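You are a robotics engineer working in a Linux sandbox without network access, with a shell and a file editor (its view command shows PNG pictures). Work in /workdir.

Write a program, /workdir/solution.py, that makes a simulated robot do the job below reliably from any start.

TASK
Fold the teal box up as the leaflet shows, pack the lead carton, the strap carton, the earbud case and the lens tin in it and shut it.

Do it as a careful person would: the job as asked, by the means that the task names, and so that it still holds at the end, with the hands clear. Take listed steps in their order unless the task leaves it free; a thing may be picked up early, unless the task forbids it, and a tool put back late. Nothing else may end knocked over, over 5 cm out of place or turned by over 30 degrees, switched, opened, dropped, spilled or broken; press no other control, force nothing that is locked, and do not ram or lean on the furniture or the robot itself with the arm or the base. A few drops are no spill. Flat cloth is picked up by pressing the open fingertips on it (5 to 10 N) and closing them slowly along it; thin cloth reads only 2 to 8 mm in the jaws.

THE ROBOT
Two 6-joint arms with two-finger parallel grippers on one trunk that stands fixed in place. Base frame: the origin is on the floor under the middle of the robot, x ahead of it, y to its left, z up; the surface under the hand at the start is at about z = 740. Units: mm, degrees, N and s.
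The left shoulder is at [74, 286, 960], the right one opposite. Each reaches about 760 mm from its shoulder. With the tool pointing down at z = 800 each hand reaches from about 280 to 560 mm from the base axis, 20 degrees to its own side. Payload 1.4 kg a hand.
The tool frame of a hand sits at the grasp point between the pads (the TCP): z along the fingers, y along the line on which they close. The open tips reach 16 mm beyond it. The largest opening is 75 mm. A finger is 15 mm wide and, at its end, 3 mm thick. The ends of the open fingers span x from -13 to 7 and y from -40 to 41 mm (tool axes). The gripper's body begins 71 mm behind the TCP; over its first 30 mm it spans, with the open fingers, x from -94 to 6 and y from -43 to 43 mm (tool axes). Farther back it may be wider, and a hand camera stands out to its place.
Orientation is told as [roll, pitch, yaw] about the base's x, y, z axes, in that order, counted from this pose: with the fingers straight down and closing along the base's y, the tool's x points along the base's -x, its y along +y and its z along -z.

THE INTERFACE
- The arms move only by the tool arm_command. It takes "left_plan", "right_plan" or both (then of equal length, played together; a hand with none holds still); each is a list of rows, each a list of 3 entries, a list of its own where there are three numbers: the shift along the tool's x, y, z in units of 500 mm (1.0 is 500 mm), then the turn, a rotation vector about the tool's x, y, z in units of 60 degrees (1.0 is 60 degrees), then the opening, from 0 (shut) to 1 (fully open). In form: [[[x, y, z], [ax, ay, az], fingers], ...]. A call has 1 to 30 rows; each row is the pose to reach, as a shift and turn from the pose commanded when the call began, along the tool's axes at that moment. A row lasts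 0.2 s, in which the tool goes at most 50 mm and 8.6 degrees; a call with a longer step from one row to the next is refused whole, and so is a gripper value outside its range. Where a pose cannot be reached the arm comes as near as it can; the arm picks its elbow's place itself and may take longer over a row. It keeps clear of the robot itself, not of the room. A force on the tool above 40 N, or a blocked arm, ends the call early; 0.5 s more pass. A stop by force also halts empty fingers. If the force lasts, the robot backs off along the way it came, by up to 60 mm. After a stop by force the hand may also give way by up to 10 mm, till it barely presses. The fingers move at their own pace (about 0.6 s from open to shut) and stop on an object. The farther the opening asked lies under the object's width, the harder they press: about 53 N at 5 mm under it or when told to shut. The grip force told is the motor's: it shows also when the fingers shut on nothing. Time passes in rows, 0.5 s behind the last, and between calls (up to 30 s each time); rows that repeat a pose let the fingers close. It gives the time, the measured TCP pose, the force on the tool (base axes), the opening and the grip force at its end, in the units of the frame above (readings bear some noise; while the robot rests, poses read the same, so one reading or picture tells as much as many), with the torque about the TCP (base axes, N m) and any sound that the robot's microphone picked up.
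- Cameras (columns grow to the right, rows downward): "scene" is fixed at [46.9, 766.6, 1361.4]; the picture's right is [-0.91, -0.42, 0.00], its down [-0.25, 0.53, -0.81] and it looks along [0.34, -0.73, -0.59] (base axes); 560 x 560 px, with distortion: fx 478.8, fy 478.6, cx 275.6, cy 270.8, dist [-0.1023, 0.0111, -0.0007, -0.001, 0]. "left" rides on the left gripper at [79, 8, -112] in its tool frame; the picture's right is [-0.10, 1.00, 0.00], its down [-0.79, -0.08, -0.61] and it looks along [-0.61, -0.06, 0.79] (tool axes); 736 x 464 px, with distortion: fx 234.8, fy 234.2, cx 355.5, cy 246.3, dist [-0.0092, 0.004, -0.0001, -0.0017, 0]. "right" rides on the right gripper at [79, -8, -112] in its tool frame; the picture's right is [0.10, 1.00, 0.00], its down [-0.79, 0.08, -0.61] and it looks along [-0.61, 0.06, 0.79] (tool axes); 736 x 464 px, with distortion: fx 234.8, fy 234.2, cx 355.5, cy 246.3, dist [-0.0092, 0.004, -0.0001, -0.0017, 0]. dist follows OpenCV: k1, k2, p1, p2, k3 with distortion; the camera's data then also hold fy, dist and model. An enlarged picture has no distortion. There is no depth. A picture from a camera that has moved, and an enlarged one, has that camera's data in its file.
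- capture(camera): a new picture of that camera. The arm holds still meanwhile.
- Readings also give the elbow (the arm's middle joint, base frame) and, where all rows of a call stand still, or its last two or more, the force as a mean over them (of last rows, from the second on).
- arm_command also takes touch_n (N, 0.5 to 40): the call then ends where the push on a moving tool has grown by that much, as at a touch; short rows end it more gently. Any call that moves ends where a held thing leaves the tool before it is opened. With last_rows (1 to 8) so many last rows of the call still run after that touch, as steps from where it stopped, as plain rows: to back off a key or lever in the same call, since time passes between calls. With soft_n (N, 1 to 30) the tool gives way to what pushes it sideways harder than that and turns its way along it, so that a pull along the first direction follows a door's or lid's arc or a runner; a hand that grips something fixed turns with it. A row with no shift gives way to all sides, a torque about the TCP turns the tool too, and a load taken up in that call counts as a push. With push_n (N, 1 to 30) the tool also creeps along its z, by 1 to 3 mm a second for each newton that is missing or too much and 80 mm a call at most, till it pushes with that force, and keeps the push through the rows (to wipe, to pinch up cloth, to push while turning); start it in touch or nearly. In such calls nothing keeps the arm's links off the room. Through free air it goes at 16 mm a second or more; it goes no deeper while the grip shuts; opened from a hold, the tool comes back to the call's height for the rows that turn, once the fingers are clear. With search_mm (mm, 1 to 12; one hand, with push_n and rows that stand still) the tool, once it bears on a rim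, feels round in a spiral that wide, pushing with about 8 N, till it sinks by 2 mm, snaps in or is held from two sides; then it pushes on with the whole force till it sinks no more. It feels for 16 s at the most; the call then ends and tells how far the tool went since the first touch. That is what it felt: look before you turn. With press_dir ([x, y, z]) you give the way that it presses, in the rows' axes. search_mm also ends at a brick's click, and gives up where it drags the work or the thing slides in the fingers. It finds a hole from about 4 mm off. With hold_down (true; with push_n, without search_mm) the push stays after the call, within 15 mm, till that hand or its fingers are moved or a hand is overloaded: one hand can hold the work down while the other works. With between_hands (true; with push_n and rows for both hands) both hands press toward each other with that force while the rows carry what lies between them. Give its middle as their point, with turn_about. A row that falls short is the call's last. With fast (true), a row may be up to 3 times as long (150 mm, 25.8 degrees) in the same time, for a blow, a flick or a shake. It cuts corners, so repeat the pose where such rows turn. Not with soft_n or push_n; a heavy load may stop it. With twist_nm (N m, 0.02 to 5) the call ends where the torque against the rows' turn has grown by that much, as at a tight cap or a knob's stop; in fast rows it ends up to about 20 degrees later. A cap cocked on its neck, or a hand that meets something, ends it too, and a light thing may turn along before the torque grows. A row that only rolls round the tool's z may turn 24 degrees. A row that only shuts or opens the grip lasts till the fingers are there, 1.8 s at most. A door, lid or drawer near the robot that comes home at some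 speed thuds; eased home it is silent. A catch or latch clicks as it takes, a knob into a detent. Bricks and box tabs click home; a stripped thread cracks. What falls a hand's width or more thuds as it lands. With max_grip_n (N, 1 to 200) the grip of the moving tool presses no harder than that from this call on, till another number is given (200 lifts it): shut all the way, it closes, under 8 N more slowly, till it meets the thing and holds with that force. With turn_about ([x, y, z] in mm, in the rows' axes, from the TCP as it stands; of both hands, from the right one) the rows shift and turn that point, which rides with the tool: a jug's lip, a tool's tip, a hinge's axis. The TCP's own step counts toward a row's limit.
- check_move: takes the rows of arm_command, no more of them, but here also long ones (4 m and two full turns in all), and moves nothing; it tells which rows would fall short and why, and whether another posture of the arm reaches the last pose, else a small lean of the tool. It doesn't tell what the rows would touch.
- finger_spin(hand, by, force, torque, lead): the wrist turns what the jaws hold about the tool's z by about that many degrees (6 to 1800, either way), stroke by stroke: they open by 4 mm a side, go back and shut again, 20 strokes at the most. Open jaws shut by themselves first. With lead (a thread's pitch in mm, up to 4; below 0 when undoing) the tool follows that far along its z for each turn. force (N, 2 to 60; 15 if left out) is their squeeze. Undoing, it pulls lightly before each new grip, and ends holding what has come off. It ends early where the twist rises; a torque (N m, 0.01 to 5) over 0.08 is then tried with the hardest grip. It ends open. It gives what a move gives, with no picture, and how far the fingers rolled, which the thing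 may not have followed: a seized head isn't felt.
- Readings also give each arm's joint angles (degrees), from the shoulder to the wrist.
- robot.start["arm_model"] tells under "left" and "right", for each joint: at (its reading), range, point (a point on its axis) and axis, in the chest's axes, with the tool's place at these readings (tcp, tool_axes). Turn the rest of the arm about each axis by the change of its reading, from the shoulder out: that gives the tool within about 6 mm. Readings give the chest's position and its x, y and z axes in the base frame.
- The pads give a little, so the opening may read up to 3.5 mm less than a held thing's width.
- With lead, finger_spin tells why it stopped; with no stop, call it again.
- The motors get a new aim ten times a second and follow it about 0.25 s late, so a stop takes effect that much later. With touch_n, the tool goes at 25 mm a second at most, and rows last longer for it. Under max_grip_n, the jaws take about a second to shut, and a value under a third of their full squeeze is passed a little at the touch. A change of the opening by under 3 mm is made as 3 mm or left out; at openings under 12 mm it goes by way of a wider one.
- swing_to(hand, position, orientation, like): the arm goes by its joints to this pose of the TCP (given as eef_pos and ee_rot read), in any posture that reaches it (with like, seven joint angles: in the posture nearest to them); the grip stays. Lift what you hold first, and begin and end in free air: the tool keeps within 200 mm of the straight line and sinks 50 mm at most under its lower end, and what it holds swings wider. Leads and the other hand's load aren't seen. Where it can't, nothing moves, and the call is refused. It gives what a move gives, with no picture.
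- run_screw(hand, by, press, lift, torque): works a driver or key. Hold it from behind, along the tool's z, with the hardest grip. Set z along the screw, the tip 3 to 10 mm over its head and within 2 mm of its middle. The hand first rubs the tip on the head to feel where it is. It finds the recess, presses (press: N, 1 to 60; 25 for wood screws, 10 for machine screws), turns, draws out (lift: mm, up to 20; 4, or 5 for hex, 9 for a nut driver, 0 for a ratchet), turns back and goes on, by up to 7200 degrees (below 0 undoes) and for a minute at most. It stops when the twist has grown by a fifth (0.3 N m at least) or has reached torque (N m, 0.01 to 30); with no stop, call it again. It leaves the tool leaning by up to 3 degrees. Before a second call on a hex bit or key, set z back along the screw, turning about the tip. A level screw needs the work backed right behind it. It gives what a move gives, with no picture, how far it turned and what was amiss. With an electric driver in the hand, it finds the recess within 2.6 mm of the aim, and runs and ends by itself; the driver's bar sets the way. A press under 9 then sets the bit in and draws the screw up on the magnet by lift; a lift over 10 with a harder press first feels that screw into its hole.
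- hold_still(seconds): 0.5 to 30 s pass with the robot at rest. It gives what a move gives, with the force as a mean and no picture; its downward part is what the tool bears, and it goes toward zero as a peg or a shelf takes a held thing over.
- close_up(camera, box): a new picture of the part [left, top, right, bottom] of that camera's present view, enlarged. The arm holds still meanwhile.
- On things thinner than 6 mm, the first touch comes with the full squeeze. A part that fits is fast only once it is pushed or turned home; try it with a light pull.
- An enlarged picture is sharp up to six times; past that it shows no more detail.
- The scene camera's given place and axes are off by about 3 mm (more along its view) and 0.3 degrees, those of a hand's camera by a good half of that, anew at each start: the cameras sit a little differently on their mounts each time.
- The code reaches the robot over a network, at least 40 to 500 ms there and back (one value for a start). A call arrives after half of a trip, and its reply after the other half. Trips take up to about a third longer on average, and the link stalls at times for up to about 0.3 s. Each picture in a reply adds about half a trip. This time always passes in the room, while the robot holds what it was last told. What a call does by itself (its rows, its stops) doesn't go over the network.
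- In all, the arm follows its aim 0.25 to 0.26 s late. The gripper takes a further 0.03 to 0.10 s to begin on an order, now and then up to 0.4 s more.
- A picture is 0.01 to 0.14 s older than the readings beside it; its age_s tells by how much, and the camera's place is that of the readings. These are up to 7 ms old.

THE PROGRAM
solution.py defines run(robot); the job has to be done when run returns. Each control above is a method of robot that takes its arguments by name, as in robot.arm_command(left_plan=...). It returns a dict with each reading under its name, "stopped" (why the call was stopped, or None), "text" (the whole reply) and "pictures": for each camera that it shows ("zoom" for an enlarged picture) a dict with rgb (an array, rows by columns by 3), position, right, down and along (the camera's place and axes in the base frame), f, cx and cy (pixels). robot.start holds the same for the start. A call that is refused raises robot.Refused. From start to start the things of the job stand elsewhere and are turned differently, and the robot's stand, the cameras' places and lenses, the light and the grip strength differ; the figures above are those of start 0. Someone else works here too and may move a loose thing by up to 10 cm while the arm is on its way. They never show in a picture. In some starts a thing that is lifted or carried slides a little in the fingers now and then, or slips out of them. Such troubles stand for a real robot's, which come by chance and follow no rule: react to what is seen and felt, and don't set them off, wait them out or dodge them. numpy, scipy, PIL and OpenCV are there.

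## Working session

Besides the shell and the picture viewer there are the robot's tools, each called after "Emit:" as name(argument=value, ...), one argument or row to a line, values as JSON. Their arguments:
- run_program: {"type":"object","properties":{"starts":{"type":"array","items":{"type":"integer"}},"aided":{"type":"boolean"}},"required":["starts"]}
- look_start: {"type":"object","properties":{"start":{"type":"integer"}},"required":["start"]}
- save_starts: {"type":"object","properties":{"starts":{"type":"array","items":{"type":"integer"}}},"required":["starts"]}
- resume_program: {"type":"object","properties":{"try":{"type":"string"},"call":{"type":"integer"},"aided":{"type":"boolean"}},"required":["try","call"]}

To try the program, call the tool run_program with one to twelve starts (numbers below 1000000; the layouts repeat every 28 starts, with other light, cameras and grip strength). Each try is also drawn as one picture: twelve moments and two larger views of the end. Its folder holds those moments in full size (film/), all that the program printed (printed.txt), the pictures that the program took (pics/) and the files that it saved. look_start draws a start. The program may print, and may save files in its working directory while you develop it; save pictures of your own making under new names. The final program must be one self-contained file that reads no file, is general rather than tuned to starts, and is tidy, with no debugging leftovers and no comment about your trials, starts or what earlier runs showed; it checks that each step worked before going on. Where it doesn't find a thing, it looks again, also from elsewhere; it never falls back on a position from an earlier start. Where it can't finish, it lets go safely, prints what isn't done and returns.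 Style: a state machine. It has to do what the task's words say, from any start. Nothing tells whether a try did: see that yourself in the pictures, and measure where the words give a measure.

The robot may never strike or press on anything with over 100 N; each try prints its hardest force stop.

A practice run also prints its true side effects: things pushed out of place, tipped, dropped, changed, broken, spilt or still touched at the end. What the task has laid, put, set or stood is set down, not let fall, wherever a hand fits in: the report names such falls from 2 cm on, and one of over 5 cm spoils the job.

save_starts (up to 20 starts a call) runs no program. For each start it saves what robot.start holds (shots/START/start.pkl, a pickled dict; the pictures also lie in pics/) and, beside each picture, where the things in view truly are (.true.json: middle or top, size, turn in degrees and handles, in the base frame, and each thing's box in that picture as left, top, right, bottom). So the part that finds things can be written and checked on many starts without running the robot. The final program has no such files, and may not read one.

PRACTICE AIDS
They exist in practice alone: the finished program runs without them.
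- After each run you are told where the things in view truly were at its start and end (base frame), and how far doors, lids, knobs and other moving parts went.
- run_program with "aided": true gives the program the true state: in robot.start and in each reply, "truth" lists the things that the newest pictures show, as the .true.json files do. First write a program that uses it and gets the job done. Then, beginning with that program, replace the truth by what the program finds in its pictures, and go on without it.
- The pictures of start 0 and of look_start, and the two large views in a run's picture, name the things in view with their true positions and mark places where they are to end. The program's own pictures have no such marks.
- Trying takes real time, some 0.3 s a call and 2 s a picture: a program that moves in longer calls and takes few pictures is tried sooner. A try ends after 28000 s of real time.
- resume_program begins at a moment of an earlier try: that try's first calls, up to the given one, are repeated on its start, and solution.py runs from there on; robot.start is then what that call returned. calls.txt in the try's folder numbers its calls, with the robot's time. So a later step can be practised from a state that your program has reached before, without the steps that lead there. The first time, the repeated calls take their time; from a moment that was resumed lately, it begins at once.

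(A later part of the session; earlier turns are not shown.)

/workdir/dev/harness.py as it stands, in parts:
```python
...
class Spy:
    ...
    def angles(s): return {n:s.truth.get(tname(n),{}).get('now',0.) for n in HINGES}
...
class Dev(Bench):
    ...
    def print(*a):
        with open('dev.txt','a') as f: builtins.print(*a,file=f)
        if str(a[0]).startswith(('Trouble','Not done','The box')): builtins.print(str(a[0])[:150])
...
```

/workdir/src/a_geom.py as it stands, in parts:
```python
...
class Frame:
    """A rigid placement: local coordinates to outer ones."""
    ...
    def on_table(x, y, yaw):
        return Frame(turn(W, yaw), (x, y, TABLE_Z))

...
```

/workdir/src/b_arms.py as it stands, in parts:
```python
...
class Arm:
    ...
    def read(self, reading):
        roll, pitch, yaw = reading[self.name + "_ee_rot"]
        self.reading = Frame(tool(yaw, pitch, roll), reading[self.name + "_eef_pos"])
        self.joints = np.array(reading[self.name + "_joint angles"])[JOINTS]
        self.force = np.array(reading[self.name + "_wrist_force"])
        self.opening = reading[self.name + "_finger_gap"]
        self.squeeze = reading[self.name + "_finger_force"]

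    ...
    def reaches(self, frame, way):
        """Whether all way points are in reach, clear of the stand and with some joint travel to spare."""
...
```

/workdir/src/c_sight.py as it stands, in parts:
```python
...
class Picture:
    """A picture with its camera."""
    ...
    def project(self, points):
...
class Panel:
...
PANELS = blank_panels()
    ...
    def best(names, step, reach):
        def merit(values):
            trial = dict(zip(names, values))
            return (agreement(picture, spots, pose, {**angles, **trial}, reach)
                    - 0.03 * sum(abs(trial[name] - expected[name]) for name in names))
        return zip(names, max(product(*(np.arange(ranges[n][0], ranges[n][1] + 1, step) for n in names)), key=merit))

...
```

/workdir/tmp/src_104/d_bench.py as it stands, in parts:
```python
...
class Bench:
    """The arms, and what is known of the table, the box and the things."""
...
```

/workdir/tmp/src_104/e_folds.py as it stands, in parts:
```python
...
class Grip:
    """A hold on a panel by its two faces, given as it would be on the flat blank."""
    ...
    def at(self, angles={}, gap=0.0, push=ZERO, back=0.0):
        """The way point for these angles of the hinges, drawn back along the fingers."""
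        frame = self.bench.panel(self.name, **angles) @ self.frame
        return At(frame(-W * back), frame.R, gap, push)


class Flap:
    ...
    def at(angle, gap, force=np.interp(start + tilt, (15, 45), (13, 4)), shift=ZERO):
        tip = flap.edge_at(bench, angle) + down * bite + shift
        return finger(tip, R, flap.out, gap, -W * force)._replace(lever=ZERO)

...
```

```bash
cd /workdir && cat dev/harness.py dev/dry.py dev/cal3.py dev/cal2.py dev/mk.py dev/dryall.sh dev/l.sh dev/o.py
```

```text
import pickle,io
np.set_printoptions(precision=1,suppress=True,linewidth=160)
TN={'front':'front wall','top':'wall top','inner':'inner wall','back':'back wall','flap':'lid flap','left wing':'left lid wing','right wing':'right lid wing'}
def tname(n): return 'teal box '+TN.get(n,n)
def short(n): return ''.join(w[0] for w in n.split()).upper() if ' ' in n else n
def fmt(a,lim=1.5): return ' '.join(f'{short(k)}={v:.0f}' for k,v in a.items() if abs(v)>lim)
def jerr(h,r):
    try: a=getattr(DEV,h); q=np.array(r[h+'_joint angles'])[JOINTS]; return f'q={q.round().astype(int)} e={q-a.aim}'
    except NameError: return ''
class Spy:
    """counts calls and keeps the truth"""
    def __init__(s,robot,n=0):
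        s.robot=robot; s.start=robot.start; s.Refused=robot.Refused; s.n=n; s.truth={}; s.last=robot.start; s.clock=0; s.note(robot.start)
    def note(s,r):
        if r.get('truth'):
            s.fresh={t['name']:t for t in r['truth']}; s.truth.update(s.fresh)
    def __getattr__(s,k):
        def f(**a):
            r=getattr(s.robot,k)(**a); s.n+=1; s.last=r; s.clock=r.get('clock',s.clock); s.note(r); s.log(k,a,r); return r
        return f
    def log(s,k,a,r):
        if k!='arm_command': return
        with open('log.txt','a') as f:
            for h in HANDS:
                if h+'_plan' in a: f.write(f"{s.n} {h[0]} n={len(a[h+'_plan'])} p={r[h+'_eef_pos']} r={r[h+'_ee_rot']} F={r[h+'_wrist_force']} g={r[h+'_finger_gap']},{r[h+'_finger_force']} {jerr(h,r)} {r['stopped'] or ''} {[l for l in r['text'].splitlines() if 'sound' in l or 'heard' in l] or ''}\n")
    def angles(s): return {n:s.truth.get(tname(n),{}).get('now',0.) for n in HINGES}
    def seen(s): return {n:s.fresh[tname(n)]['now'] for n in HINGES if tname(n) in s.fresh}
    def pose(s):
        b=s.truth['teal box']; return Frame.on_table(*b['centre'][:2],b['yaw'])
def dump(o):
    if isinstance(o,dict): return {k:dump(v) for k,v in o.items()}
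    if type(o).__name__ in('Frame','Arm','Chain'): return ('OBJ',type(o).__name__,dump(o.__dict__))
    return o
def undump(o):
    if isinstance(o,dict): return {k:undump(v) for k,v in o.items()}
    if isinstance(o,tuple) and len(o)==3 and isinstance(o[0],str) and o[0]=='OBJ':
        c=globals()[o[1]]; x=c.__new__(c); x.__dict__.update(undump(o[2])); return x
    return o
def draw(picture,pose,angles,name=None):
    im=cv2.resize(((picture.rgb[...,::-1]/255.)**.8*255).astype(np.uint8),None,fx=2,fy=2,interpolation=cv2.INTER_CUBIC)
    rim=visible_rim(picture,panel_frames(pose,angles)); o=find_edges(picture,rim,2)
    for p,d in zip(rim.pixels,o): cv2.circle(im,tuple(np.round((p*2+.5)*8).astype(int)),12,(0,255,255) if abs(d)<1.2 else (0,0,255),-1,cv2.LINE_AA,3)
    if name: cv2.imwrite(name,im)
    return im
def note(*a): print('    ',*[np.round(x,1) if not isinstance(x,str) else x for x in a])
class Dev(Bench):
    def __init__(s,robot):
        if STATE:
            d=undump(pickle.loads(STATE)); spy=Spy(robot,d.pop('n')); spy.truth={**d.pop('truth'),**spy.truth}
            s.arms=Arms.__new__(Arms); s.arms.robot=spy; s.__dict__.update(d); s.arms.left,s.arms.right=s.left,s.right; s.left.chain.low[2]=s.right.chain.low[2]=30; s.arms.clicks=d.get('clicks',0); s.__dict__.setdefault('things',{}); s.__dict__.setdefault('packed',set()); s.__dict__.setdefault('edge',195); s.scene=Picture(dict(s.scene,rgb=np.zeros((560,560,3),np.uint8)))
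        else:
            spy=Spy(robot); Bench.__init__(s,spy); 
        s.spy=spy; global DEV; DEV=s
    def mark(s,name=''):
        d={k:v for k,v in s.__dict__.items() if k not in('spy','arms')}; d['scene']={k:v for k,v in s.scene.data.items() if k!='rgb'}
        pickle.dump(dump(dict(d,n=s.spy.n,truth=s.spy.truth,clicks=s.arms.clicks,state=name)),open(f'state_{s.spy.n}.pkl','wb')); print(f'== {name} [{s.spy.n}] t={s.spy.clock:.0f}')
    def tell(s):
        b=s.spy.truth.get('teal box')
        return f"{fmt({k:v for k,v in s.spy.seen().items() if k in SHOWN})} {np.array(b['centre']).astype(int)} {b['yaw']} {b.get('tilt') or ''}" if b else ''
    def look(s,arm,ranges={},**k):
        global measure_box
        real=measure_box; box={}
        def spy(P,*a):
            f=real(P,*a); box['f']=f; draw(P,f.pose,f.angles,f'fit_{s.spy.n:03d}.jpg')
            pickle.dump(dump(dict(data=P.data,pose=a[0],angles=a[1],ranges=a[2],truth=s.spy.angles(),fresh=s.spy.seen())),open(f'look_{s.spy.n:03d}.pkl','wb')); return f
        measure_box=spy
        try: return Bench.look(s,arm,ranges,**k)
        finally:
            measure_box=real; f=box.get('f')
            if f and (ranges or VERBOSE or f.share<.55): print(f'[{s.spy.n}] {arm.name[0]} {f.matched} {f.share:.2f}',fmt({n:f.angles[n] for n in ranges},-1),'| true',fmt({k:v for k,v in s.spy.seen().items() if k in ranges},-1) if f.share>=.55 else s.tell())
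    def locate(s,ranges={}):
        global measure_box
        real=measure_box; box={}
        def spy(P,*a):
            f=real(P,*a); box['f']=f; draw(P,f.pose,f.angles,f'fit_{s.spy.n:03d}.jpg')
            pickle.dump(dump(dict(data=P.data,pose=a[0],angles=a[1],ranges=a[2],truth=s.spy.angles(),fresh=s.spy.seen())),open(f'look_{s.spy.n:03d}.pkl','wb')); return f
        measure_box=spy
        try: return Bench.locate(s,ranges)
        finally:
            measure_box=real; f=box.get('f')
            if f and s.spy.truth:
                T=s.spy.pose(); e=(s.box.t-T.t)[:2]; ey=wrap(s.box.yaw-T.yaw); wrong={k:v-s.angles[k] for k,v in s.spy.seen().items()}
                print(f'[{s.spy.n}] S {f.share:.2f}',s.box.t[:2].astype(int),round(s.box.yaw),'err',e.round(),round(ey),fmt({n:f.angles[n] for n in ranges},-1),'| off',fmt(wrong,7))
    def peek(s,say='',arm=None):
        s.arms.picture((arm or s.left).name); print(f'[{s.spy.n}]',say,s.tell())
    def zoom(s,say='',p=(0,0,30),size=380):
        P=s.scene; q=s.box(vec(*p)); c=P.project(q[None])[0]
        h=max(47,size/2*P.focal[0]/P.camera.inverse()(q)[2]); c=np.clip(c,h,560-h)
        s.arms.picture('scene',[c[0]-h,c[1]-h,c[0]+h,c[1]+h]); print(f'[{s.spy.n}]',say,s.tell())
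    def stepwise(s,on=True):
        real=Bench.move
        def move(arm,*way,**o):
            for at in way: real(s,arm,at,**o); s.show(arm)
        s.move=move if on else real.__get__(s)
    def show(s,arm,say=''):
        a,b=arm.tip_in(s.box),arm.aim_in(s.box)
        print(f'   {say} {arm.name[0]} tip',a.t,'err',a.t-b.t,'F',s.box.R.T@arm.force,'gap',arm.opening)
VERBOSE=False; SHOWN=HINGES
_init=Picture.__init__
def _keep(s,data): _init(s,data); s.data=data
Picture.__init__=_keep
def quiet():
    global print
    import builtins
    def print(*a):
        with open('dev.txt','a') as f: builtins.print(*a,file=f)
        if str(a[0]).startswith(('Trouble','Not done','The box')): builtins.print(str(a[0])[:150])
def full(robot,first='find the box',last=None):
    quiet()
    G=Dev(robot)
    if STATE: first=first or G.state
    def wrap_(name,st):
        def act(b): b.mark(name); st.action(b)
        return st._replace(action=act,then=None if name==last else st.then)
    for k in STATES: STATES[k]=wrap_(k,STATES[k])
    carry_out(G,first); G.mark('end'); return G
"""kinematic dry run: the arms go where they aim, things follow; python3 dev/dry.py start..."""
import os,sys
starts=[int(a) for a in sys.argv[1:] if a.isdigit()]; QUIET='-q' in sys.argv
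__name__='x'; exec(open('/workdir/dev/t31.py').read())
if QUIET:
    def note(*a): pass
rows=[0]
def call(self,control,**a):
    rows[0]+=max([len(v)*.2+.7 for k,v in a.items() if k.endswith('_plan')]+[a.get('seconds',0)])
    for arm in (self.left,self.right):
        arm.joints=arm.aim; arm.tcp=arm.chain.forward(arm.aim)[0]; arm.opening=max(arm.gap,2.0); arm.force=-arm.load[:3]
    self.clicks+=1
    return {'stopped':None,'text':''}
Arms.call=call; Arms.picture=lambda s,*a:None
Bench.check_grip=staticmethod(lambda *a:None)
Bench.look=lambda s,*a,**k:setattr(s,'box_touched',False)
def _loc(s,*a,**k):
    if hasattr(s,'on'): s.box=Frame(s.box.R,s.box.t+.7*(s.box(s.tip(s.left))-s.on)*(1,1,0)); del s.on
    s.park(s.left,s.right)
Bench.locate=_loc
_po=Bench.press_on
def _press(s,arm,at,f):
    r=_po(s,arm,at,f)
    if sys._getframe(1).f_code.co_name=='slide': s.on=s.box(s.tip(arm))
    return r
Bench.press_on=_press
def survey(b):
    b.park(b.left,b.right); b.things={k:v for k,v in b.things.items() if k not in b.packed}; return b.scene
def sight(*a): pass
_pick=pick_up
def pick_up(b,arm,name,bearing,lean):
    LOG.append(f'{name[:4]}{lean}')
    try: _pick(b,arm,name,bearing,lean)
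    except Trouble as t:
        if 'properly' not in str(t): raise
        b.arms.move(WORLD,{arm:[astride(b.things[name],bearing,lean,35)]})
def take_stock(b):
    b.travel(b.right, b.drawn_in(b.right, At(vec(0, 0, 100), leaning(NEAR, 5), OPEN)), 100)
    b.packed={k for k,p in b.things.items() if (np.abs(b.box.inverse()(p.t))<(85,65,9)).all()}|b.packed
_rake=rake; _note=note
def rake(b,p,name):
    global note
    got=[]; note=lambda *a:got.append(a)
    try: _rake(b,p,name)
    finally: note=_note
    for a in got:
        if a[0]=='rake' and a[1]==name: b.things[name]=Frame(t=a[3])@b.things[name]; LOG.append(f'RAKE-{name[:4]}{a[2]}{a[3][:2].round()}')
def free_table(b,picture,name):
    shift=vec(*TABLE_REACH,0)-TABLE.t; free=FREE.copy()
    for o in card_outlines(b.angles): free[filled(free.shape,(b.box(o)+shift)[:,:2])]=0
    for key,pose in b.things.items():
        if key!=name: free[filled(free.shape,hull_of(pose(THINGS[key].outline*1.1)+shift))]=0
    return free
_free=open('/workdir/src/f_things.py').read(); _g=dict(globals()); exec(_free,_g)
_tuck=tuck_flap
def tuck_flap(b,t): _tuck(b,t); return True
ims=[]
for s in starts:
    class Fake: start=pickle.load(open(f'/workdir/shots/{s}/start.pkl','rb')); Refused=KeyError
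    T=truth(s); G=Bench(Fake); b=T['teal box']; G.box=Frame.on_table(*b['centre'][:2],b['yaw']); rows[0]=0; LOG=[]
    G.things={n:Frame.on_table(*T[n]['centre'][:2],T[n]['yaw']) for n in THINGS}
    FREE=_g['free_table'](G,G.scene,None); shift=vec(*TABLE_REACH,0)-TABLE.t
    for pose in G.things.values(): cv2.circle(FREE,tuple((pose.t+shift)[:2].astype(int)),46,1,-1)
    FREE|=cv2.dilate(np.uint8(G.scene.from_above(TABLE,TABLE_REACH)(G.scene.teal>.25)),np.ones((15,15)))
    ys=[t['centre'][1] for n,t in T.items() if 'plug' in n or n=='yellow lead']; lim=max(ys+[-520])+(20 if any(n=='yellow lead' for n in T) else 70)
    FREE[int(lim+shift[1]):,:int(600+shift[0])]=1; FREE[:int(lim+shift[1])]=0
    state='find the box'
    try:
        while state:
            if state=='find the box' or not QUIET: pass
            STATES[state].action(G)
            if state=='find the box': FREE[:,:max(0,int(G.edge+shift[0]))]=0
            if state=='fold the near side wall': keep=dict(G.things)
            if not QUIET: print('==',state,round(rows[0]))
            state=STATES[state].then
        print(s,'ok edge',G.edge,round(lim),round(rows[0]),*LOG)
    except Trouble as t:
        import traceback; print(s,'edge',G.edge,'FAIL',state,t,[f'{f.name}' for f in traceback.extract_tb(t.__traceback__)][1:-1],*LOG)
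exec(open('/workdir/dev/load.py').read())
from scipy.optimize import least_squares
def gravity(ch,q):
    tcp,pts,ax=ch.forward(q); ms=[(pts[1]+pts[2])/2,(pts[2]+pts[3])/2,pts[4],tcp(vec(0,0,-90))]; w=[1.5,1.2,.5,.9]; owner=[1,2,4,5]
    return np.array([sum(m*9.81*np.cross(c-pts[j],-W)@ax[j]/1000 for c,m,o in zip(ms,w,owner) if o>=j) for j in range(6)])
for s in (0,11,20):
    D=pickle.load(open(f'/workdir/runs/105_start{s}/cal.pkl','rb')); A={h:Arm(h,D['start']) for h in HANDS}; b=D['truth']
    X=[dict(v,tcp=undump(v['tcp']),fit=undump(v['fit'])) for v in D['views'] if v['share']>.7 and v['n']>100]
    print(s,len(X),'n',np.percentile([v['n'] for v in D['views']],[0,25,50]),'model vs read',np.array([apart(A[v['h']].chain.forward(v['q'])[0],v['tcp']) for v in X]).max(0), X[0]['q'])
    for v in X: v['g']=gravity(A[v['h']].chain,v['q']); v['f0']=A[v['h']].chain.forward(v['q'])[0]
    def res(p,use,vs):
        box=Frame.on_table(*(vec(*b['centre'][:2],b['yaw'])+p[:3])); box.t[2]+=p[3]*use[0]; o=[]
        for v in vs:
            k=HANDS.index(v['h']); d=p[4+6*k:10+6*k]+use[1]*p[16:22]*v['g']+use[2]*p[22:28]*v['sense']
            t=A[v['h']].chain.forward(v['q']+d)[0]@v['f0'].inverse()@v['tcp']@Frame(from_rotvec(p[34+3*k:37+3*k]*use[3]),p[28+3*k:31+3*k]*use[3])
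            seen=box@v['fit'].inverse()@v['tcp']
            o.append(np.r_[t.t-seen.t,to_rotvec(t.R@seen.R.T)*4])
        return np.array(o)
    sig=np.r_[9,9,3,2,[2]*12,[.3]*6,[.5]*6,[1.7]*6,[.2]*6]
    for use in ((0,0,0,0),(1,0,0,0),(1,0,0,1),(1,1,0,1),(1,0,1,1),(1,1,1,1)):
        fit=lambda vs:least_squares(lambda p:np.r_[res(p,use,vs).ravel(),p/sig],np.zeros(40),loss='soft_l1').x
        p=fit(X); r=res(p,use,X); cv=res(fit(X[::2]),use,X[1::2]) if use in((1,0,0,1),(1,1,1,1),(0,0,0,0)) else r*0
        print(use,'rms',np.sqrt((r**2).mean(0)),'cv',np.sqrt((cv**2).mean(0)),'box',p[:4])
    np.set_printoptions(precision=2); print('  off',p[4:16],'\n  grav',p[16:22],'play',p[22:28],'mount',p[28:34]); np.set_printoptions(precision=1)
    sc=undump(D['scene']); print('  scene',sc.t-vec(*b['centre'][:2],740),to_rotvec(sc.R))
def run(robot):
    quiet(); G=Dev(robot); G.locate(); rng=np.random.default_rng(1); out=[]
    Z=G.overview(G.box(V*50),(170,240,60)); fs=measure_box(Z,G.box,G.angles,{})
    for arm in (G.left,G.right):
        sh=arm.chain.points[0]*(1,1,0)+W*TABLE_Z; n=0; m=1 if arm is G.left else -1
        while n<16:
            r,h,b,yaw,lean,roll=rng.uniform((250,130,-20,-90,-15,-50),(500,260,20,90,50,50))
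            b+=heading(G.box(V*50)-sh); at=At(sh+turn(W,b)@U*r+W*h,tool(b+yaw,0,0)@turn(V,-lean)@turn(U,roll),0.0)
            if at.tip[0]>490 or not arm.reaches(WORLD,[at]): continue
            cam=arm.tcp_for(WORLD,at.tip,at.R); look=cam.R@unit(vec(-.61,0,.79)); to=unit(G.box(V*50)-cam(vec(79,0,-112)))
            if look@to<cos(40): continue
            n+=1; G.arms.swing(WORLD,{arm:at}); P=G.arms.picture(arm.name); r=G.spy.last
            f=measure_box(P,G.box,G.angles,{}); print(arm.name,n,f.matched,round(f.share,2))
            out.append(dict(h=arm.name,q=arm.joints,sense=arm.sense.copy(),tcp=dump(arm.tcp),fit=dump(f.pose),n=f.matched,share=f.share,data=P.data,keys={k:v for k,v in r.items() if k.startswith(arm.name)}))
        G.park(arm)
    b=G.spy.truth['teal box']
    pickle.dump(dict(views=out,truth=b,scene=dump(fs.pose),start={k:v for k,v in robot.start.items() if k not in('pictures',)}),open('cal.pkl','wb'))
import sys,glob
st=None
if len(sys.argv)>2:
    st=open(glob.glob(f'runs/{int(sys.argv[2]):03d}_*/state_{sys.argv[3]}.pkl')[0],'rb').read()
src='\n\n\n'.join(open(f).read().strip('\n') for f in sorted(glob.glob('src/[a-y]_*.py')))+f'\nSTATE={st!r}\n'+open('dev/harness.py').read()+open(f'dev/{sys.argv[1]}.py').read()
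open('solution.py','w').write(src)
(python3 dev/dry.py -q 0 1 2 3 4 5 6 7 8 9 10 11 12 13 > tmp/d1.txt 2>&1 & python3 dev/dry.py -q 14 15 16 17 18 19 20 21 22 23 24 25 26 27 > tmp/d2.txt 2>&1; wait; cat tmp/d1.txt tmp/d2.txt | sed 's/lead8 stra8 earb8 lens14/./')
# l.sh try start from to
awk -v a=$3 -v b=$4 '$1>=a && $1<=b' runs/$1_start$2/log.txt | sed 's/, /,/g; s/ e=\[[^]]*\]//; s/(the readings.*//' | cut -c1-170
"""python3 dev/o.py try start [from-state-substring] [n lines]"""
import sys,glob
d=glob.glob(f'/workdir/runs/{int(sys.argv[1]):03d}_start{sys.argv[2]}')[0]
L=open(d+'/dev.txt').read().splitlines()
if len(sys.argv)>3 and sys.argv[3]: L=L[next((i for i,l in enumerate(L) if sys.argv[3] in l),0):]
if len(sys.argv)>4: L=L[:int(sys.argv[4])]
print('\n'.join(l[:170] for l in L if not l.startswith(('     seen','     sight'))))
```

```bash
cd /workdir && cat dev/load.py dev/t31.py dev/t40.py dev/t41.py dev/t44.py dev/ed.py dev/fits.py; sed -i 's/for s in (0,11,20)/for s in (0,11)/' dev/cal3.py; timeout 200 python3 dev/cal3.py 2>&1 | cut -c1-200 | head -30
```

```text
import glob,pickle,json,sys
for f in sorted(glob.glob('/workdir/src/[a-y]_*.py')): exec(compile(open(f).read(),f,'exec'))
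STATE=None
exec(compile(open('/workdir/dev/harness.py').read(),'harness','exec'))
def state(tr,n):
    d=undump(pickle.load(open(glob.glob(f'/workdir/runs/{tr:03d}_*/state_{n}.pkl')[0],'rb')))
    G=Bench.__new__(Bench); G.__dict__.update(d); return G
exec(open('/workdir/dev/load.py').read())
def truth(s):
    o={}
    for f in glob.glob(f'/workdir/shots/{s}/pics/*.true.json'):
        d=json.load(open(f)); d=d if isinstance(d,list) else d.get('things',d)
        o.update({t['name']:t for t in d})
    return o
if __name__=='__main__':
  ims=[]; K=.19
  P=lambda p:(int((560-p[1])*K),int((900-p[0])*K))
  for s in range(28):
    T=truth(s); im=np.full((int(780*K),int(1140*K),3),255,np.uint8); b=T['teal box']; F=Frame.on_table(*b['centre'][:2],b['yaw'])
    for p in PANELS.values(): cv2.polylines(im,[np.array([P(F(vec(*q,0))) for q in p.outline])],True,(150,150,0))
    for n,c in (('lead carton',(0,200,230)),('strap carton',(180,100,255)),('earbud case',(200,0,0)),('lens tin',(90,90,90))):
        t=T[n]; G=Frame.on_table(*t['centre'][:2],t['yaw']); a,bb=t['size'][:2]
        cv2.fillPoly(im,[np.array([P(G(vec(i*a/2,j*bb/2,0))) for i,j in((1,1),(1,-1),(-1,-1),(-1,1))])],c)
    for n,t in T.items():
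        if 'plug' in n or n=='yellow lead': cv2.circle(im,P(t['centre']),2,(0,0,255),-1)
        if n=='leaflet': cv2.circle(im,P(t['centre']),4,(0,0,0),1)
    cv2.circle(im,P((60,-300)),int(470*K),(200,200,200)); cv2.circle(im,P((60,300)),int(470*K),(200,200,200)); cv2.line(im,P((120,0)),P((900,0)),(220,220,220))
    cv2.putText(im,str(s),(4,16),0,.55,(0,0,0),1); cv2.rectangle(im,(0,0),im.shape[1::-1],(0,0,0)); ims.append(im)
    print(s,*[f"{n[:4]}({T[n]['centre'][0]:.0f},{T[n]['centre'][1]:.0f})r{np.hypot(T[n]['centre'][0]-60,T[n]['centre'][1]+300):.0f}" for n in('lead carton','strap carton','earbud case','lens tin') if np.hypot(T[n]['centre'][0]-60,T[n]['centre'][1]+300)>560])
  cv2.imwrite('tmp/a.png',np.vstack([np.hstack(ims[k:k+7]) for k in range(0,28,7)]))
__name__='x'; exec(open('/workdir/dev/t31.py').read())
class Fake: start=pickle.load(open(f'/workdir/shots/14/start.pkl','rb')); Refused=KeyError
G=Bench(Fake); arm=G.left
def side(name,x,y,yaw):
    G.box=Frame.on_table(x,y,yaw); wall=PANELS[name]
    flap = Flap({name: 1.0}, wall.hinge + wall.outward * wall.length + V * 25, V)
    def way(option):
        hand_top, tilt, lean = option
        R = turn(flap.axis, -tilt) @ leaning(V, lean)
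        return [At(flap.edge - flap.out * 25 + W * height, R) for height in (0, 70)] + [Grip(G, name, flap.edge - flap.out * 10, flap.out, V, lean).at({name: hand_top})]
    def pw(o):
        top,lean=o
        return [At(flap.edge-flap.out*30+W*h,turn(flap.axis,r)@leaning(V,lean)) for h,r in((60,-3),(0,-6))]+[At(flap.edge-flap.out*34+W*20,turn(flap.axis,top)@leaning(V,lean))]
    try: a='%d/%d/%-2d'%G.choose(arm,way,product((135,125,115),(15,8,0),(0,8,16,24)))
    except Trouble: a='   -     '
    try: b='%d/%-2d'%G.choose(arm,pw,product((36,28,20),(0,12,24)))
    except Trouble: b='  -  '
    return a+' '+b
name=sys.argv[1]
for edge in eval(sys.argv[2]):
  for yaw in eval(sys.argv[3]):
    x=edge+28+148*cos(yaw)+25*sin(yaw) if name=='left side' else edge+55+60*sin(yaw)
    x=max(x,float(sys.argv[4]))
    print(edge,f'{yaw:4d} x={x:.0f}',' | '.join(side(name,x,y,yaw) for y in (100,160,220,280,340)))
__name__='x'; exec(open('/workdir/dev/t31.py').read())
class Fake: start=pickle.load(open(f'/workdir/shots/14/start.pkl','rb')); Refused=KeyError
G=Bench(Fake); G.angles.update({'left side':88,'right side':88})
def ears(x,y,yaw):
    G.box=Frame.on_table(x,y,yaw); out=[]
    for end,arm in(('front',G.right),('back',G.left)):
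        for name in (f"left {end} ear", f"right {end} ear"):
            ear, side = PANELS[name], PANELS[PANELS[name].parent]; G.angles[name]=-20; n=0
            try:
                while G.angles[name]<76 and n<3:
                    g,f,l=twist_plan(G,arm,name,side.hinge + side.outward * 26 + ear.outward * 110,side.outward,150); G.angles[name]=max(f,l*KEPT); n+=1
                out.append(f'{n}:{l:.0f}')
            except Trouble: out.append('-')
    return ' '.join(f'{o:5s}' for o in out)
for x,yaw in eval(sys.argv[1]): print(x,f'{yaw:4d}',' | '.join(ears(x,y,yaw) for y in (-20,20,60)))
__name__='x'; exec(open('/workdir/dev/t31.py').read())
S=pickle.load(open('shots/0/start.pkl','rb')); rng=np.random.default_rng(2)
boxes=[Frame.on_table(*truth(s)['teal box']['centre'][:2],truth(s)['teal box']['yaw']) for s in range(28)]
rim=np.concatenate([p.rim[~p.on_crease] for p in PANELS.values()])[::3]
PK=vec(10,-45,60,30,90,0)
for h in HANDS:
    A=Arm(h,S); P=Picture(S['pictures'][h]); mount=A.tcp.inverse()@P.camera; C=[]
    while len(C)<500:
        q=np.round(rng.uniform((-15,0,55,-20,40,-100),(65,55,135,80,140,100))/5)*5; tcp,pts,ax=A.chain.forward(q)
        if not(890<tcp.t[2]<1010) or tcp(HULL)[:,0].max()>490 or not A.clear(Frame(t=-U*25)@tcp) or tcp(HULL)[:,2].min()<880 or abs(tcp.t[1]-100)>280: continue
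        P.camera=tcp@mount; n=[]
        for b in boxes:
            px=P.project(b(rim)); n.append((P.holds(px)&~((abs(px[:,0]-355)<130)&(px[:,1]>215))).mean())
        if np.percentile(n,0)<.33: continue
        C.append((q,np.vstack([np.cross(ax,tcp.t-pts).T*np.radians(1)/1.3,ax.T*4]),min(n)))
    # evaluate prediction variance over working postures
    Wk=[A.chain.forward(vec(*q)) for q in ((23,27,102,36,89,-4),(48,19,123,37,92,-42),(13,48,74,60,87,-47),(-2,29,99,59,69,-109),(14,10,130,41,91,87),(-32,26,135,19,18,-11),(-1,52,144,-79,40,57),(26,28,137,-47,69,60),(34,44,71,59,90,34),(-7,40,106,23,26,7),(33,58,77,67,70,37))]
    Jw=np.vstack([np.vstack([np.cross(ax,t.t-pts).T*np.radians(1),ax.T*2]) for t,pts,ax in Wk])
    def var(idx):
        H=np.eye(6)/4+sum(C[i][1].T@C[i][1] for i in idx); return np.trace(Jw@np.linalg.inv(H)@Jw.T)/len(Wk)
    for N in (5,):
        idx=list(range(N))
        for _ in range(4):
            for k in range(N): idx[k]=min(range(len(C)),key=lambda i:var(idx[:k]+[i]+idx[k+1:])+(i in idx[:k]+idx[k+1:])*9-C[i][2]*.3)
        from itertools import permutations
        order=min(permutations(idx),key=lambda o:sum(np.abs((C[a][0]-C[b][0])/(4,4,4,6,6,7)).max() for a,b in zip(o,o[1:])))
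        qs=[PK]+[C[i][0] for i in order]+[PK]; path=np.array([A.chain.forward(a+s*(b-a))[0](HULL) for a,b in zip(qs,qs[1:]) for s in np.linspace(0,1,15)]).reshape(-1,3)
        print(h,N,np.sqrt(var(idx)).round(2),[tuple(C[i][0].astype(int).tolist()) for i in order],[round(C[i][2],2) for i in order],'zmin',path[:,2].min().round(),'x',path[path[:,2]<1080][:,0].max().round(),path[path[:,2]<1000][:,0].min().round())
def sub(p,*pairs):
    p='/workdir/'+p; s=open(p).read()
    for a,b in pairs:
        assert a in s,(p,a)
        s=s.replace(a,b)
    open(p,'w').write(s)
def cut(p,a,b,new):
    p='/workdir/'+p; s=open(p).read(); i=s.index(a); j=s.index(b,i+1) if b else len(s)
    open(p,'w').write(s[:i]+new+s[j:])
import sys,glob,cv2,numpy as np
ims=[]
for a in sys.argv[1:]:
    t,s,n=a.split(':'); im=cv2.imread(f'runs/{int(t):03d}_start{s}/fit_{int(n):03d}.jpg'); H=330
    im=cv2.resize(im,(int(im.shape[1]*H/im.shape[0]),H),interpolation=cv2.INTER_AREA); cv2.putText(im,a,(4,16),0,.55,(0,255,255),2); ims.append(im)
rows=[[]]
for im in ims:
    if sum(i.shape[1] for i in rows[-1])+im.shape[1]>1600: rows.append([])
    rows[-1].append(im)
rows=[np.hstack(r) for r in rows]; W=max(r.shape[1] for r in rows)
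cv2.imwrite('tmp/a.png',np.vstack([np.pad(r,((0,0),(0,W-r.shape[1]),(0,0))) for r in rows]))
0 32 n [227.  277.8 305.5] model vs read [0.9 0.2] [ -1.3  25.1  91.7  49.9  62.6 -10.1]
(0, 0, 0, 0) rms [1.7 1.1 1.1 0.8 1.1 1. ] cv [2.  1.1 1.5 1.2 0.9 0.9] box [-11.   -2.4  -0.4  -0. ]
(1, 0, 0, 0) rms [1.4 1.2 1.2 0.8 1.1 1. ] cv [0. 0. 0. 0. 0. 0.] box [-11.2  -2.6  -0.4   2.9]
(1, 0, 0, 1) rms [1.2 1.1 1.1 0.8 1.2 1. ] cv [1.5 1.2 1.6 1.2 1.1 0.9] box [-10.7  -2.8  -0.4   3.3]
(1, 1, 0, 1) rms [0.8 1.1 0.9 0.8 1.  0.9] cv [0. 0. 0. 0. 0. 0.] box [-12.9  -2.6  -0.3   3. ]
(1, 0, 1, 1) rms [0.9 0.9 1.  0.8 1.1 0.4] cv [0. 0. 0. 0. 0. 0.] box [-10.2  -1.9  -0.3   5.1]
(1, 1, 1, 1) rms [0.7 0.8 0.7 0.8 0.9 0.4] cv [1.2 1.  0.9 1.  0.9 0.4] box [-11.5  -1.9  -0.3   3.3]
  off [-0.07 -1.2  -0.29  1.64 -0.34  2.42 -0.81 -0.9  -0.88  3.27 -1.06  1.4 ] 
  grav [0.   0.1  0.29 0.06 0.09 0.08] play [-0.19 -0.15 -0.08 -0.07 -0.05 -0.1 ] mount [-0.42  0.76 -0.35 -0.32  0.05 -1.54]
  scene [0.4 4.3 1.5] [ 0.1 -0.1  8.1]
11 32 n [235.  293.8 322. ] model vs read [0.9 0.1] [-13.4   1.3 138.2  -1.6  69.6  34.9]
(0, 0, 0, 0) rms [1.9 1.4 1.2 0.9 1.  0.9] cv [1.9 1.7 1.4 1.  1.1 0.9] box [ 4.  -1.1 -0.7 -0. ]
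(1, 0, 0, 0) rms [1.8 1.4 1.2 0.9 1.  0.9] cv [0. 0. 0. 0. 0. 0.] box [ 4.1 -1.2 -0.7  1.6]
(1, 0, 0, 1) rms [1.7 1.2 1.  0.8 1.  0.8] cv [1.7 1.4 1.2 0.9 1.  1. ] box [ 4.3 -1.8 -0.9  1.7]
(1, 1, 0, 1) rms [1.4 0.9 0.9 0.6 0.8 0.8] cv [0. 0. 0. 0. 0. 0.] box [ 3.  -1.8 -0.8  1.1]
(1, 0, 1, 1) rms [1.5 0.9 0.9 0.6 1.  0.6] cv [0. 0. 0. 0. 0. 0.] box [ 5.  -1.9 -0.9  2.1]
(1, 1, 1, 1) rms [1.2 0.8 0.8 0.5 0.6 0.6] cv [1.1 1.  1.1 0.7 0.9 0.6] box [ 4.1 -1.9 -0.9  0.8]
  off [ 1.51 -0.72 -0.47 -1.97  2.45 -3.24 -0.46 -0.11 -1.2   0.46 -0.32  1.93] 
  grav [-0.    0.07  0.11  0.57  0.08 -0.07] play [-0.14 -0.06  0.01  0.05 -0.14 -0.08] mount [-1.49  1.29  1.02 -1.13 -0.32  0.78]
  scene [-3.8 -1.2 -1.7] [ -0.2  -0.1 -18.4]
```

```bash
cd /workdir && cat > dev/t45.py <<'E'
__name__='x'; exec(open('/workdir/dev/t31.py').read())
class Fake: start=pickle.load(open(f'/workdir/shots/14/start.pkl','rb')); Refused=KeyError
G=Bench(Fake); G.angles.update({'left side':88,'right side':88})
def plan(arm,name,angle,goal=150):
    ear, side = PANELS[name], PANELS[PANELS[name].parent]; spot=side.hinge + side.outward * 26 + ear.outward * 110; best=None
    for lean, ahead, cs in product((0, 10, -10, 20,-20), (0, 15, 30), (1,-1)):
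        grip = Grip(G, name, spot, side.outward, ear.outward*cs, lean); first=last=angle+ahead
        if best and not arm.reaches(G.box,[grip.at({name:min(goal,best[0]+15)})]): continue
        if arm.reaches(G.box, [grip.at({name: first}, back=50), grip.at({name: first})]):
            for f in np.linspace(first, goal, int(abs(goal - first) / 15) + 2)[1:]:
                if not arm.reaches(G.box, [grip.at({name: f})]): break
                last=f
            if not best or last>best[0]: best=(last,lean,ahead,cs)
            if last==goal: break
    return best
for name in sys.argv[1:]:
    arm=G.right if 'front' in name else G.left
    print(name)
    for x in (345,375,405,435):
        for yaw in (-30,-20,-10,0,10,20):
            o=[]
            for y in (-40,0,40,80,120,160):
                G.box=Frame.on_table(x,y,yaw); b=plan(arm,name,-25)
                o.append('      -      ' if not b else f'{b[0]:3.0f} {b[1]:3d} {b[2]:2d} {"+-"[b[3]<0]} ')
            print(x,f'{yaw:3d}','|'.join(o),flush=True)
E
(python3 dev/t45.py 'left front ear' 'left back ear' > tmp/s1.txt 2>&1 & python3 dev/t45.py 'right front ear' 'right back ear' > tmp/s2.txt 2>&1; wait; cat tmp/s1.txt tmp/s2.txt)
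```

```text
left front ear
345 -30  20 -20 30 + | 20 -20 30 + | 20 -20 30 + |  5 -10 30 + |      -      |      -      
345 -20   5 -10 30 + |  5 -10 30 + |  5 -10 30 + |  5 -10 30 + |  5 -10 30 + |      -      
345 -10  34  10 30 + | 34  10 30 + | 34  10 30 + | 34  10 30 + | 34  10 30 + | 34  10 30 + 
345   0 150 -10 30 - |150 -20 30 - | 62  10  0 + | 77  10  0 + | 77  10  0 + | 77  10  0 + 
345  10 150   0 30 - |150   0 30 - |150 -10 30 - |106 -20 30 - | 62   0  0 + | 62   0  0 + 
345  20 150   0 15 - |150   0 15 - |150   0 30 - |150   0 30 - |150   0 30 - | 62 -10  0 + 
375 -30  92   0 30 + | 92   0 30 + |106  10 30 + |106  10 30 + |106  10 30 + |106  10 30 + 
375 -20  92   0 15 + | 92   0 15 + | 92   0 15 + | 92   0 15 + |106   0 15 + |106   0 15 + 
375 -10  77   0  0 + | 77   0  0 + | 77   0  0 + | 92   0  0 + | 92   0  0 + | 92   0  0 + 
375   0 150   0 30 - |150 -20 30 - | 77 -10  0 + | 77   0  0 + | 77   0  0 + | 77   0  0 + 
375  10 150   0 15 - |150   0 30 - |150   0 30 - |150 -10 30 - | 62   0  0 + | 62   0  0 + 
375  20 150   0 15 - |150   0 15 - |150   0 15 - |150   0 30 - |150   0 30 - | 78   0 30 - 
405 -30  92   0  0 + |106 -10  0 + |106   0  0 + |106   0  0 + |106   0  0 + | 77  10 15 + 
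405 -20  92 -10  0 + | 92   0  0 + | 92   0  0 + | 92   0  0 + | 92   0  0 + | 92   0  0 + 
405 -10  77 -10  0 + | 77   0  0 + | 77   0  0 + | 77   0  0 + | 92 -10  0 + | 92   0  0 + 
405   0 150   0 30 - |150 -10 30 - | 77 -20  0 + | 77 -10  0 + | 77   0  0 + | 77   0  0 + 
405  10 150   0 15 - |150   0 30 - |150   0 30 - | 92 -10 30 - | 62   0  0 + | 62   0  0 + 
405  20 150   0  0 - |150   0 15 - |150   0 15 - |150   0 30 - |150   0 30 - | 63   0 30 - 
435 -30  92   0  0 + |106 -20  0 + |106 -10  0 + |106   0  0 + |106   0  0 + | 62  10  0 + 
435 -20  92 -20  0 + | 92 -10  0 + | 92   0  0 + | 92   0  0 + | 92   0  0 + | 77  10  0 + 
435 -10 150 -20 30 - | 77 -10  0 + | 77   0  0 + | 77   0  0 + | 77   0  0 + | 77   0  0 + 
435   0 150   0 30 - |150 -10 30 - | 78 -20 30 - | 78 -20 30 + | 78 -10 30 + | 77   0  0 + 
435  10 150   0 15 - |150   0 30 - |150   0 30 - |150   0 30 - | 62 -10  0 + | 62   0  0 + 
435  20 150   0  0 - |150   0 15 - |150   0 15 - |150   0 15 - |150  10 30 - | 92  10 30 - 
left back ear
345 -30 150   0 15 - |150   0  0 - |150   0  0 - |150   0  0 - |150   0  0 - |150   0  0 - 
345 -20 150   0 30 - |150   0 15 - |150   0 15 - |150   0  0 - |150   0  0 - |150   0  0 - 
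345 -10 150 -10 30 - |150   0 30 - |150   0 30 - |150   0 15 - |150   0  0 - |150   0  0 - 
345   0  62  10  0 + |150 -20 30 - |150 -10 30 - |150   0 30 - |150   0 30 - |150   0 30 - 
345  10  34  10 30 + | 34  10 30 + | 34  10 30 + | 34  10 30 + | 34  10 30 + | 34  10 30 + 
345  20   5 -10 30 + |  5 -10 30 + |  5 -10 30 + |  5 -10 30 + |  5 -10 30 + |  5 -10 30 + 
375 -30 150   0 15 - |150   0  0 - |150   0  0 - |150   0  0 - |150   0  0 - |150   0  0 - 
375 -20 150   0 15 - |150   0 15 - |150   0 15 - |150   0  0 - |150   0  0 - |150   0  0 - 
375 -10 150   0 30 - |150   0 30 - |150   0 15 - |150   0 15 - |150   0  0 - |150   0  0 - 
375   0  77 -10  0 + |150 -20 30 - |150   0 30 - |150   0 30 - |150   0 15 - |150   0 15 - 
375  10  77   0  0 + | 77   0  0 + | 77   0  0 + |150 -10 30 - |150   0 30 - |150   0 30 - 
375  20  92   0 15 + | 92   0 15 + | 92   0 15 + | 77   0 15 + | 77   0 15 + | 63   0 15 + 
405 -30 150   0  0 - |150   0  0 - |150   0  0 - |150   0  0 - |150   0  0 - |150   0  0 - 
405 -20 150   0 15 - |150   0 15 - |150   0  0 - |150   0  0 - |150   0  0 - |150   0  0 - 
405 -10 150   0 30 - |150   0 30 - |150   0 15 - |150   0 15 - |150   0  0 - |150   0  0 - 
405   0  77 -20  0 + |150 -10 30 - |150   0 30 - |150   0 30 - |150   0 15 - |150   0 15 - 
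405  10  77   0  0 + | 77   0  0 + | 77 -10  0 + |150 -10 30 - |150   0 30 - |150   0 30 - 
405  20  92   0  0 + | 92   0  0 + | 92 -10  0 + | 92 -20  0 + |150 -20 30 - |150 -10 30 - 
435 -30 150   0  0 - |150   0  0 - |150   0  0 - |150   0  0 - |150   0  0 - |150   0  0 - 
435 -20 150   0 15 - |150   0 15 - |150   0  0 - |150   0  0 - |150   0  0 - |150   0  0 - 
435 -10 150   0 30 - |150   0 30 - |150   0 15 - |150   0 15 - |150   0  0 - |150   0  0 - 
435   0  78 -20 30 - |150 -10 30 - |150   0 30 - |150   0 30 - |150   0 15 - |150   0 15 - 
435  10  77   0  0 + | 77 -10  0 + |150 -20 30 - |150 -10 30 - |150   0 30 - |150   0 30 - 
435  20  92   0  0 + | 92 -10  0 + | 92 -20  0 + | 77   0  0 + |150 -20 30 - |150   0 30 - 
right front ear
345 -30 150   0  0 + |150 -20  0 + |135   0  0 + |135 -10  0 + |121   0  0 + |121  10  0 + 
345 -20 150   0  0 + |150   0  0 + |150 -10  0 + |135   0  0 + |135   0  0 + | 92  10  0 + 
345 -10 150   0  0 + |150   0  0 + |150   0  0 + |150   0  0 + |121  10  0 + | 92  20  0 + 
345   0 150   0  0 + |150   0  0 + |150   0  0 + |135  10 15 + |106  20 15 + | 92  20 30 + 
345  10 150   0  0 + |150   0  0 + |150  10 15 + |121  20 30 + |      -      |      -      
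345  20 150   0  0 + |150  10 30 + |136  20 30 + |  5 -20 30 - |      -      |      -      
375 -30 150   0  0 + |150 -10  0 + |135   0  0 + |135   0  0 + |121   0  0 + | 92  10  0 + 
375 -20 150   0  0 + |150   0  0 + |150   0  0 + |135   0  0 + |106  10  0 + | 92  20  0 + 
375 -10 150   0  0 + |150   0  0 + |150   0  0 + |121  10  0 + |106  20 15 + | 77  20 15 + 
375   0 150   0  0 + |150   0  0 + |135  10 15 + |121  20 15 + | 92  20 30 + |      -      
375  10 150   0  0 + |150  10 30 + |136  20 30 + |  5 -10 30 - |      -      |      -      
375  20 150  20 30 + |      -      |      -      |      -      |      -      |      -      
405 -30 150   0  0 + |150 -10  0 + |135   0  0 + |135   0  0 + | 92  10  0 + | 77  20  0 + 
405 -20 150   0  0 + |150   0  0 + |150   0  0 + |106  10  0 + | 92  20  0 + | 77  20 15 + 
405 -10 150   0  0 + |150   0  0 + |121  10 15 + |106  20 15 + | 92  20 30 + |      -      
405   0 150  10 15 + |136  10 30 + |121  20 30 + |      -      |      -      |      -      
405  10 150  20 30 + |  5 -10 30 - |  5 -20 30 - |      -      |      -      |      -      
405  20       -      |      -      |      -      |      -      |      -      |      -      
435 -30 150   0  0 + |135   0  0 + |135  10  0 + |106  20  0 + | 77  20  0 + | 62  20  0 + 
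435 -20 150   0  0 + |135  10  0 + |106  10 15 + | 92  20 15 + | 77  20 15 + |      -      
435 -10 135  10 15 + |121  20 15 + |106  20 30 + | 92  20 30 + |      -      |      -      
435   0 136  20 30 + |  5 -10 30 - |  5 -20 30 - |      -      |      -      |      -      
435  10       -      |      -      |      -      |      -      |      -      |      -      
435  20       -      |      -      |      -      |      -      |      -      |      -      
right back ear
345 -30       -      |-25 -10  0 + |150   0 15 + |150   0 15 + |150   0 15 + |150   0 15 + 
345 -20 136  20 30 + |150  10 30 + |150   0  0 + |150   0  0 + |150   0 15 + |150   0 15 + 
345 -10 150  10 15 + |150   0  0 + |150   0  0 + |150   0  0 + |150   0  0 + |150   0  0 + 
345   0 150   0  0 + |150   0  0 + |150   0  0 + |150   0  0 + |150   0  0 + |150   0  0 + 
345  10 150   0  0 + |150   0  0 + |150   0  0 + |150   0  0 + |150   0  0 + |150   0  0 + 
345  20 150 -10  0 + |150   0  0 + |150   0  0 + |150   0  0 + |150   0  0 + |150   0  0 + 
375 -30       -      |      -      |-10 -20  0 + | 19  20  0 - |150   0 15 + |150   0 30 + 
375 -20       -      |      -      |150  20 30 + |150   0  0 + |150   0 15 + |150   0 15 + 
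375 -10 136  20 30 + |150  10 30 + |150   0  0 + |150   0  0 + |150   0  0 + |150   0 15 + 
375   0 135  10 15 + |150   0  0 + |150   0  0 + |150   0  0 + |150   0  0 + |150   0  0 + 
375  10 150   0  0 + |150   0  0 + |150   0  0 + |150   0  0 + |150   0  0 + |150   0  0 + 
375  20 150   0  0 + |150   0  0 + |150   0  0 + |150   0  0 + |150   0  0 + |150   0  0 + 
405 -30       -      |      -      |      -      |      -      |-10 -10 15 + | 33  20  0 - 
405 -20       -      |      -      |      -      |-10 -20  0 + | 19  20  0 - |150   0 15 + 
405 -10   5 -20 30 - |  5 -10 30 - |150  20 30 + |150  10 30 + |150   0  0 + |150   0 15 + 
405   0 121  20 30 + |136  10 30 + |150  10 15 + |150   0  0 + |150   0  0 + |150   0  0 + 
405  10 121  10 15 + |150   0  0 + |150   0  0 + |150   0  0 + |150   0  0 + |150   0  0 + 
405  20 150   0  0 + |150   0  0 + |150   0  0 + |150   0  0 + |150   0  0 + |150   0  0 + 
435 -30       -      |      -      |      -      |      -      |      -      |-10 -20 15 + 
435 -20       -      |      -      |      -      |      -      |      -      |-10 -20 15 + 
435 -10       -      |      -      |      -      |      -      |-25 -20  0 + |-10 -10  0 + 
435   0   5 -20 30 - |  5 -10 30 - |136  20 30 + |150  20 30 + |150  10 30 + |150   0  0 + 
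435  10 106  20 30 + |121  20 15 + |135  10 15 + |150   0  0 + |150   0  0 + |150   0  0 + 
435  20 106  10 15 + |135  10  0 + |150   0  0 + |150   0  0 + |150   0  0 + |150   0  0 + 
```

```bash
cd /workdir && python3 - <<'E'
exec(open('/workdir/dev/load.py').read())
ims=[]
for s in (7,18,35,46):
    S=pickle.load(open(f'shots/{s}/start.pkl','rb')); P=Picture(S['pictures']['scene']); im=cv2.resize(P.rgb[...,::-1],None,fx=1.4,fy=1.4)
    for x in (0,100,200):
        px=P.project([(x,y,740) for y in range(-300,501,100)])*1.4
        for p in px: cv2.circle(im,tuple(p.astype(int)),2,(0,0,255) if x==100 else (0,255,255),-1)
    print(s,P.camera.t); ims.append(im)
cv2.imwrite('tmp/a.png',np.vstack([np.hstack(ims[:2]),np.hstack(ims[2:])]))
E
```

```text
7 [ 224.5 -617.6 1667.6]
18 [ 252.   602.3 1595.7]
35 [ 232.3  772.8 1333.6]
46 [ 366.4  768.3 1396. ]
```

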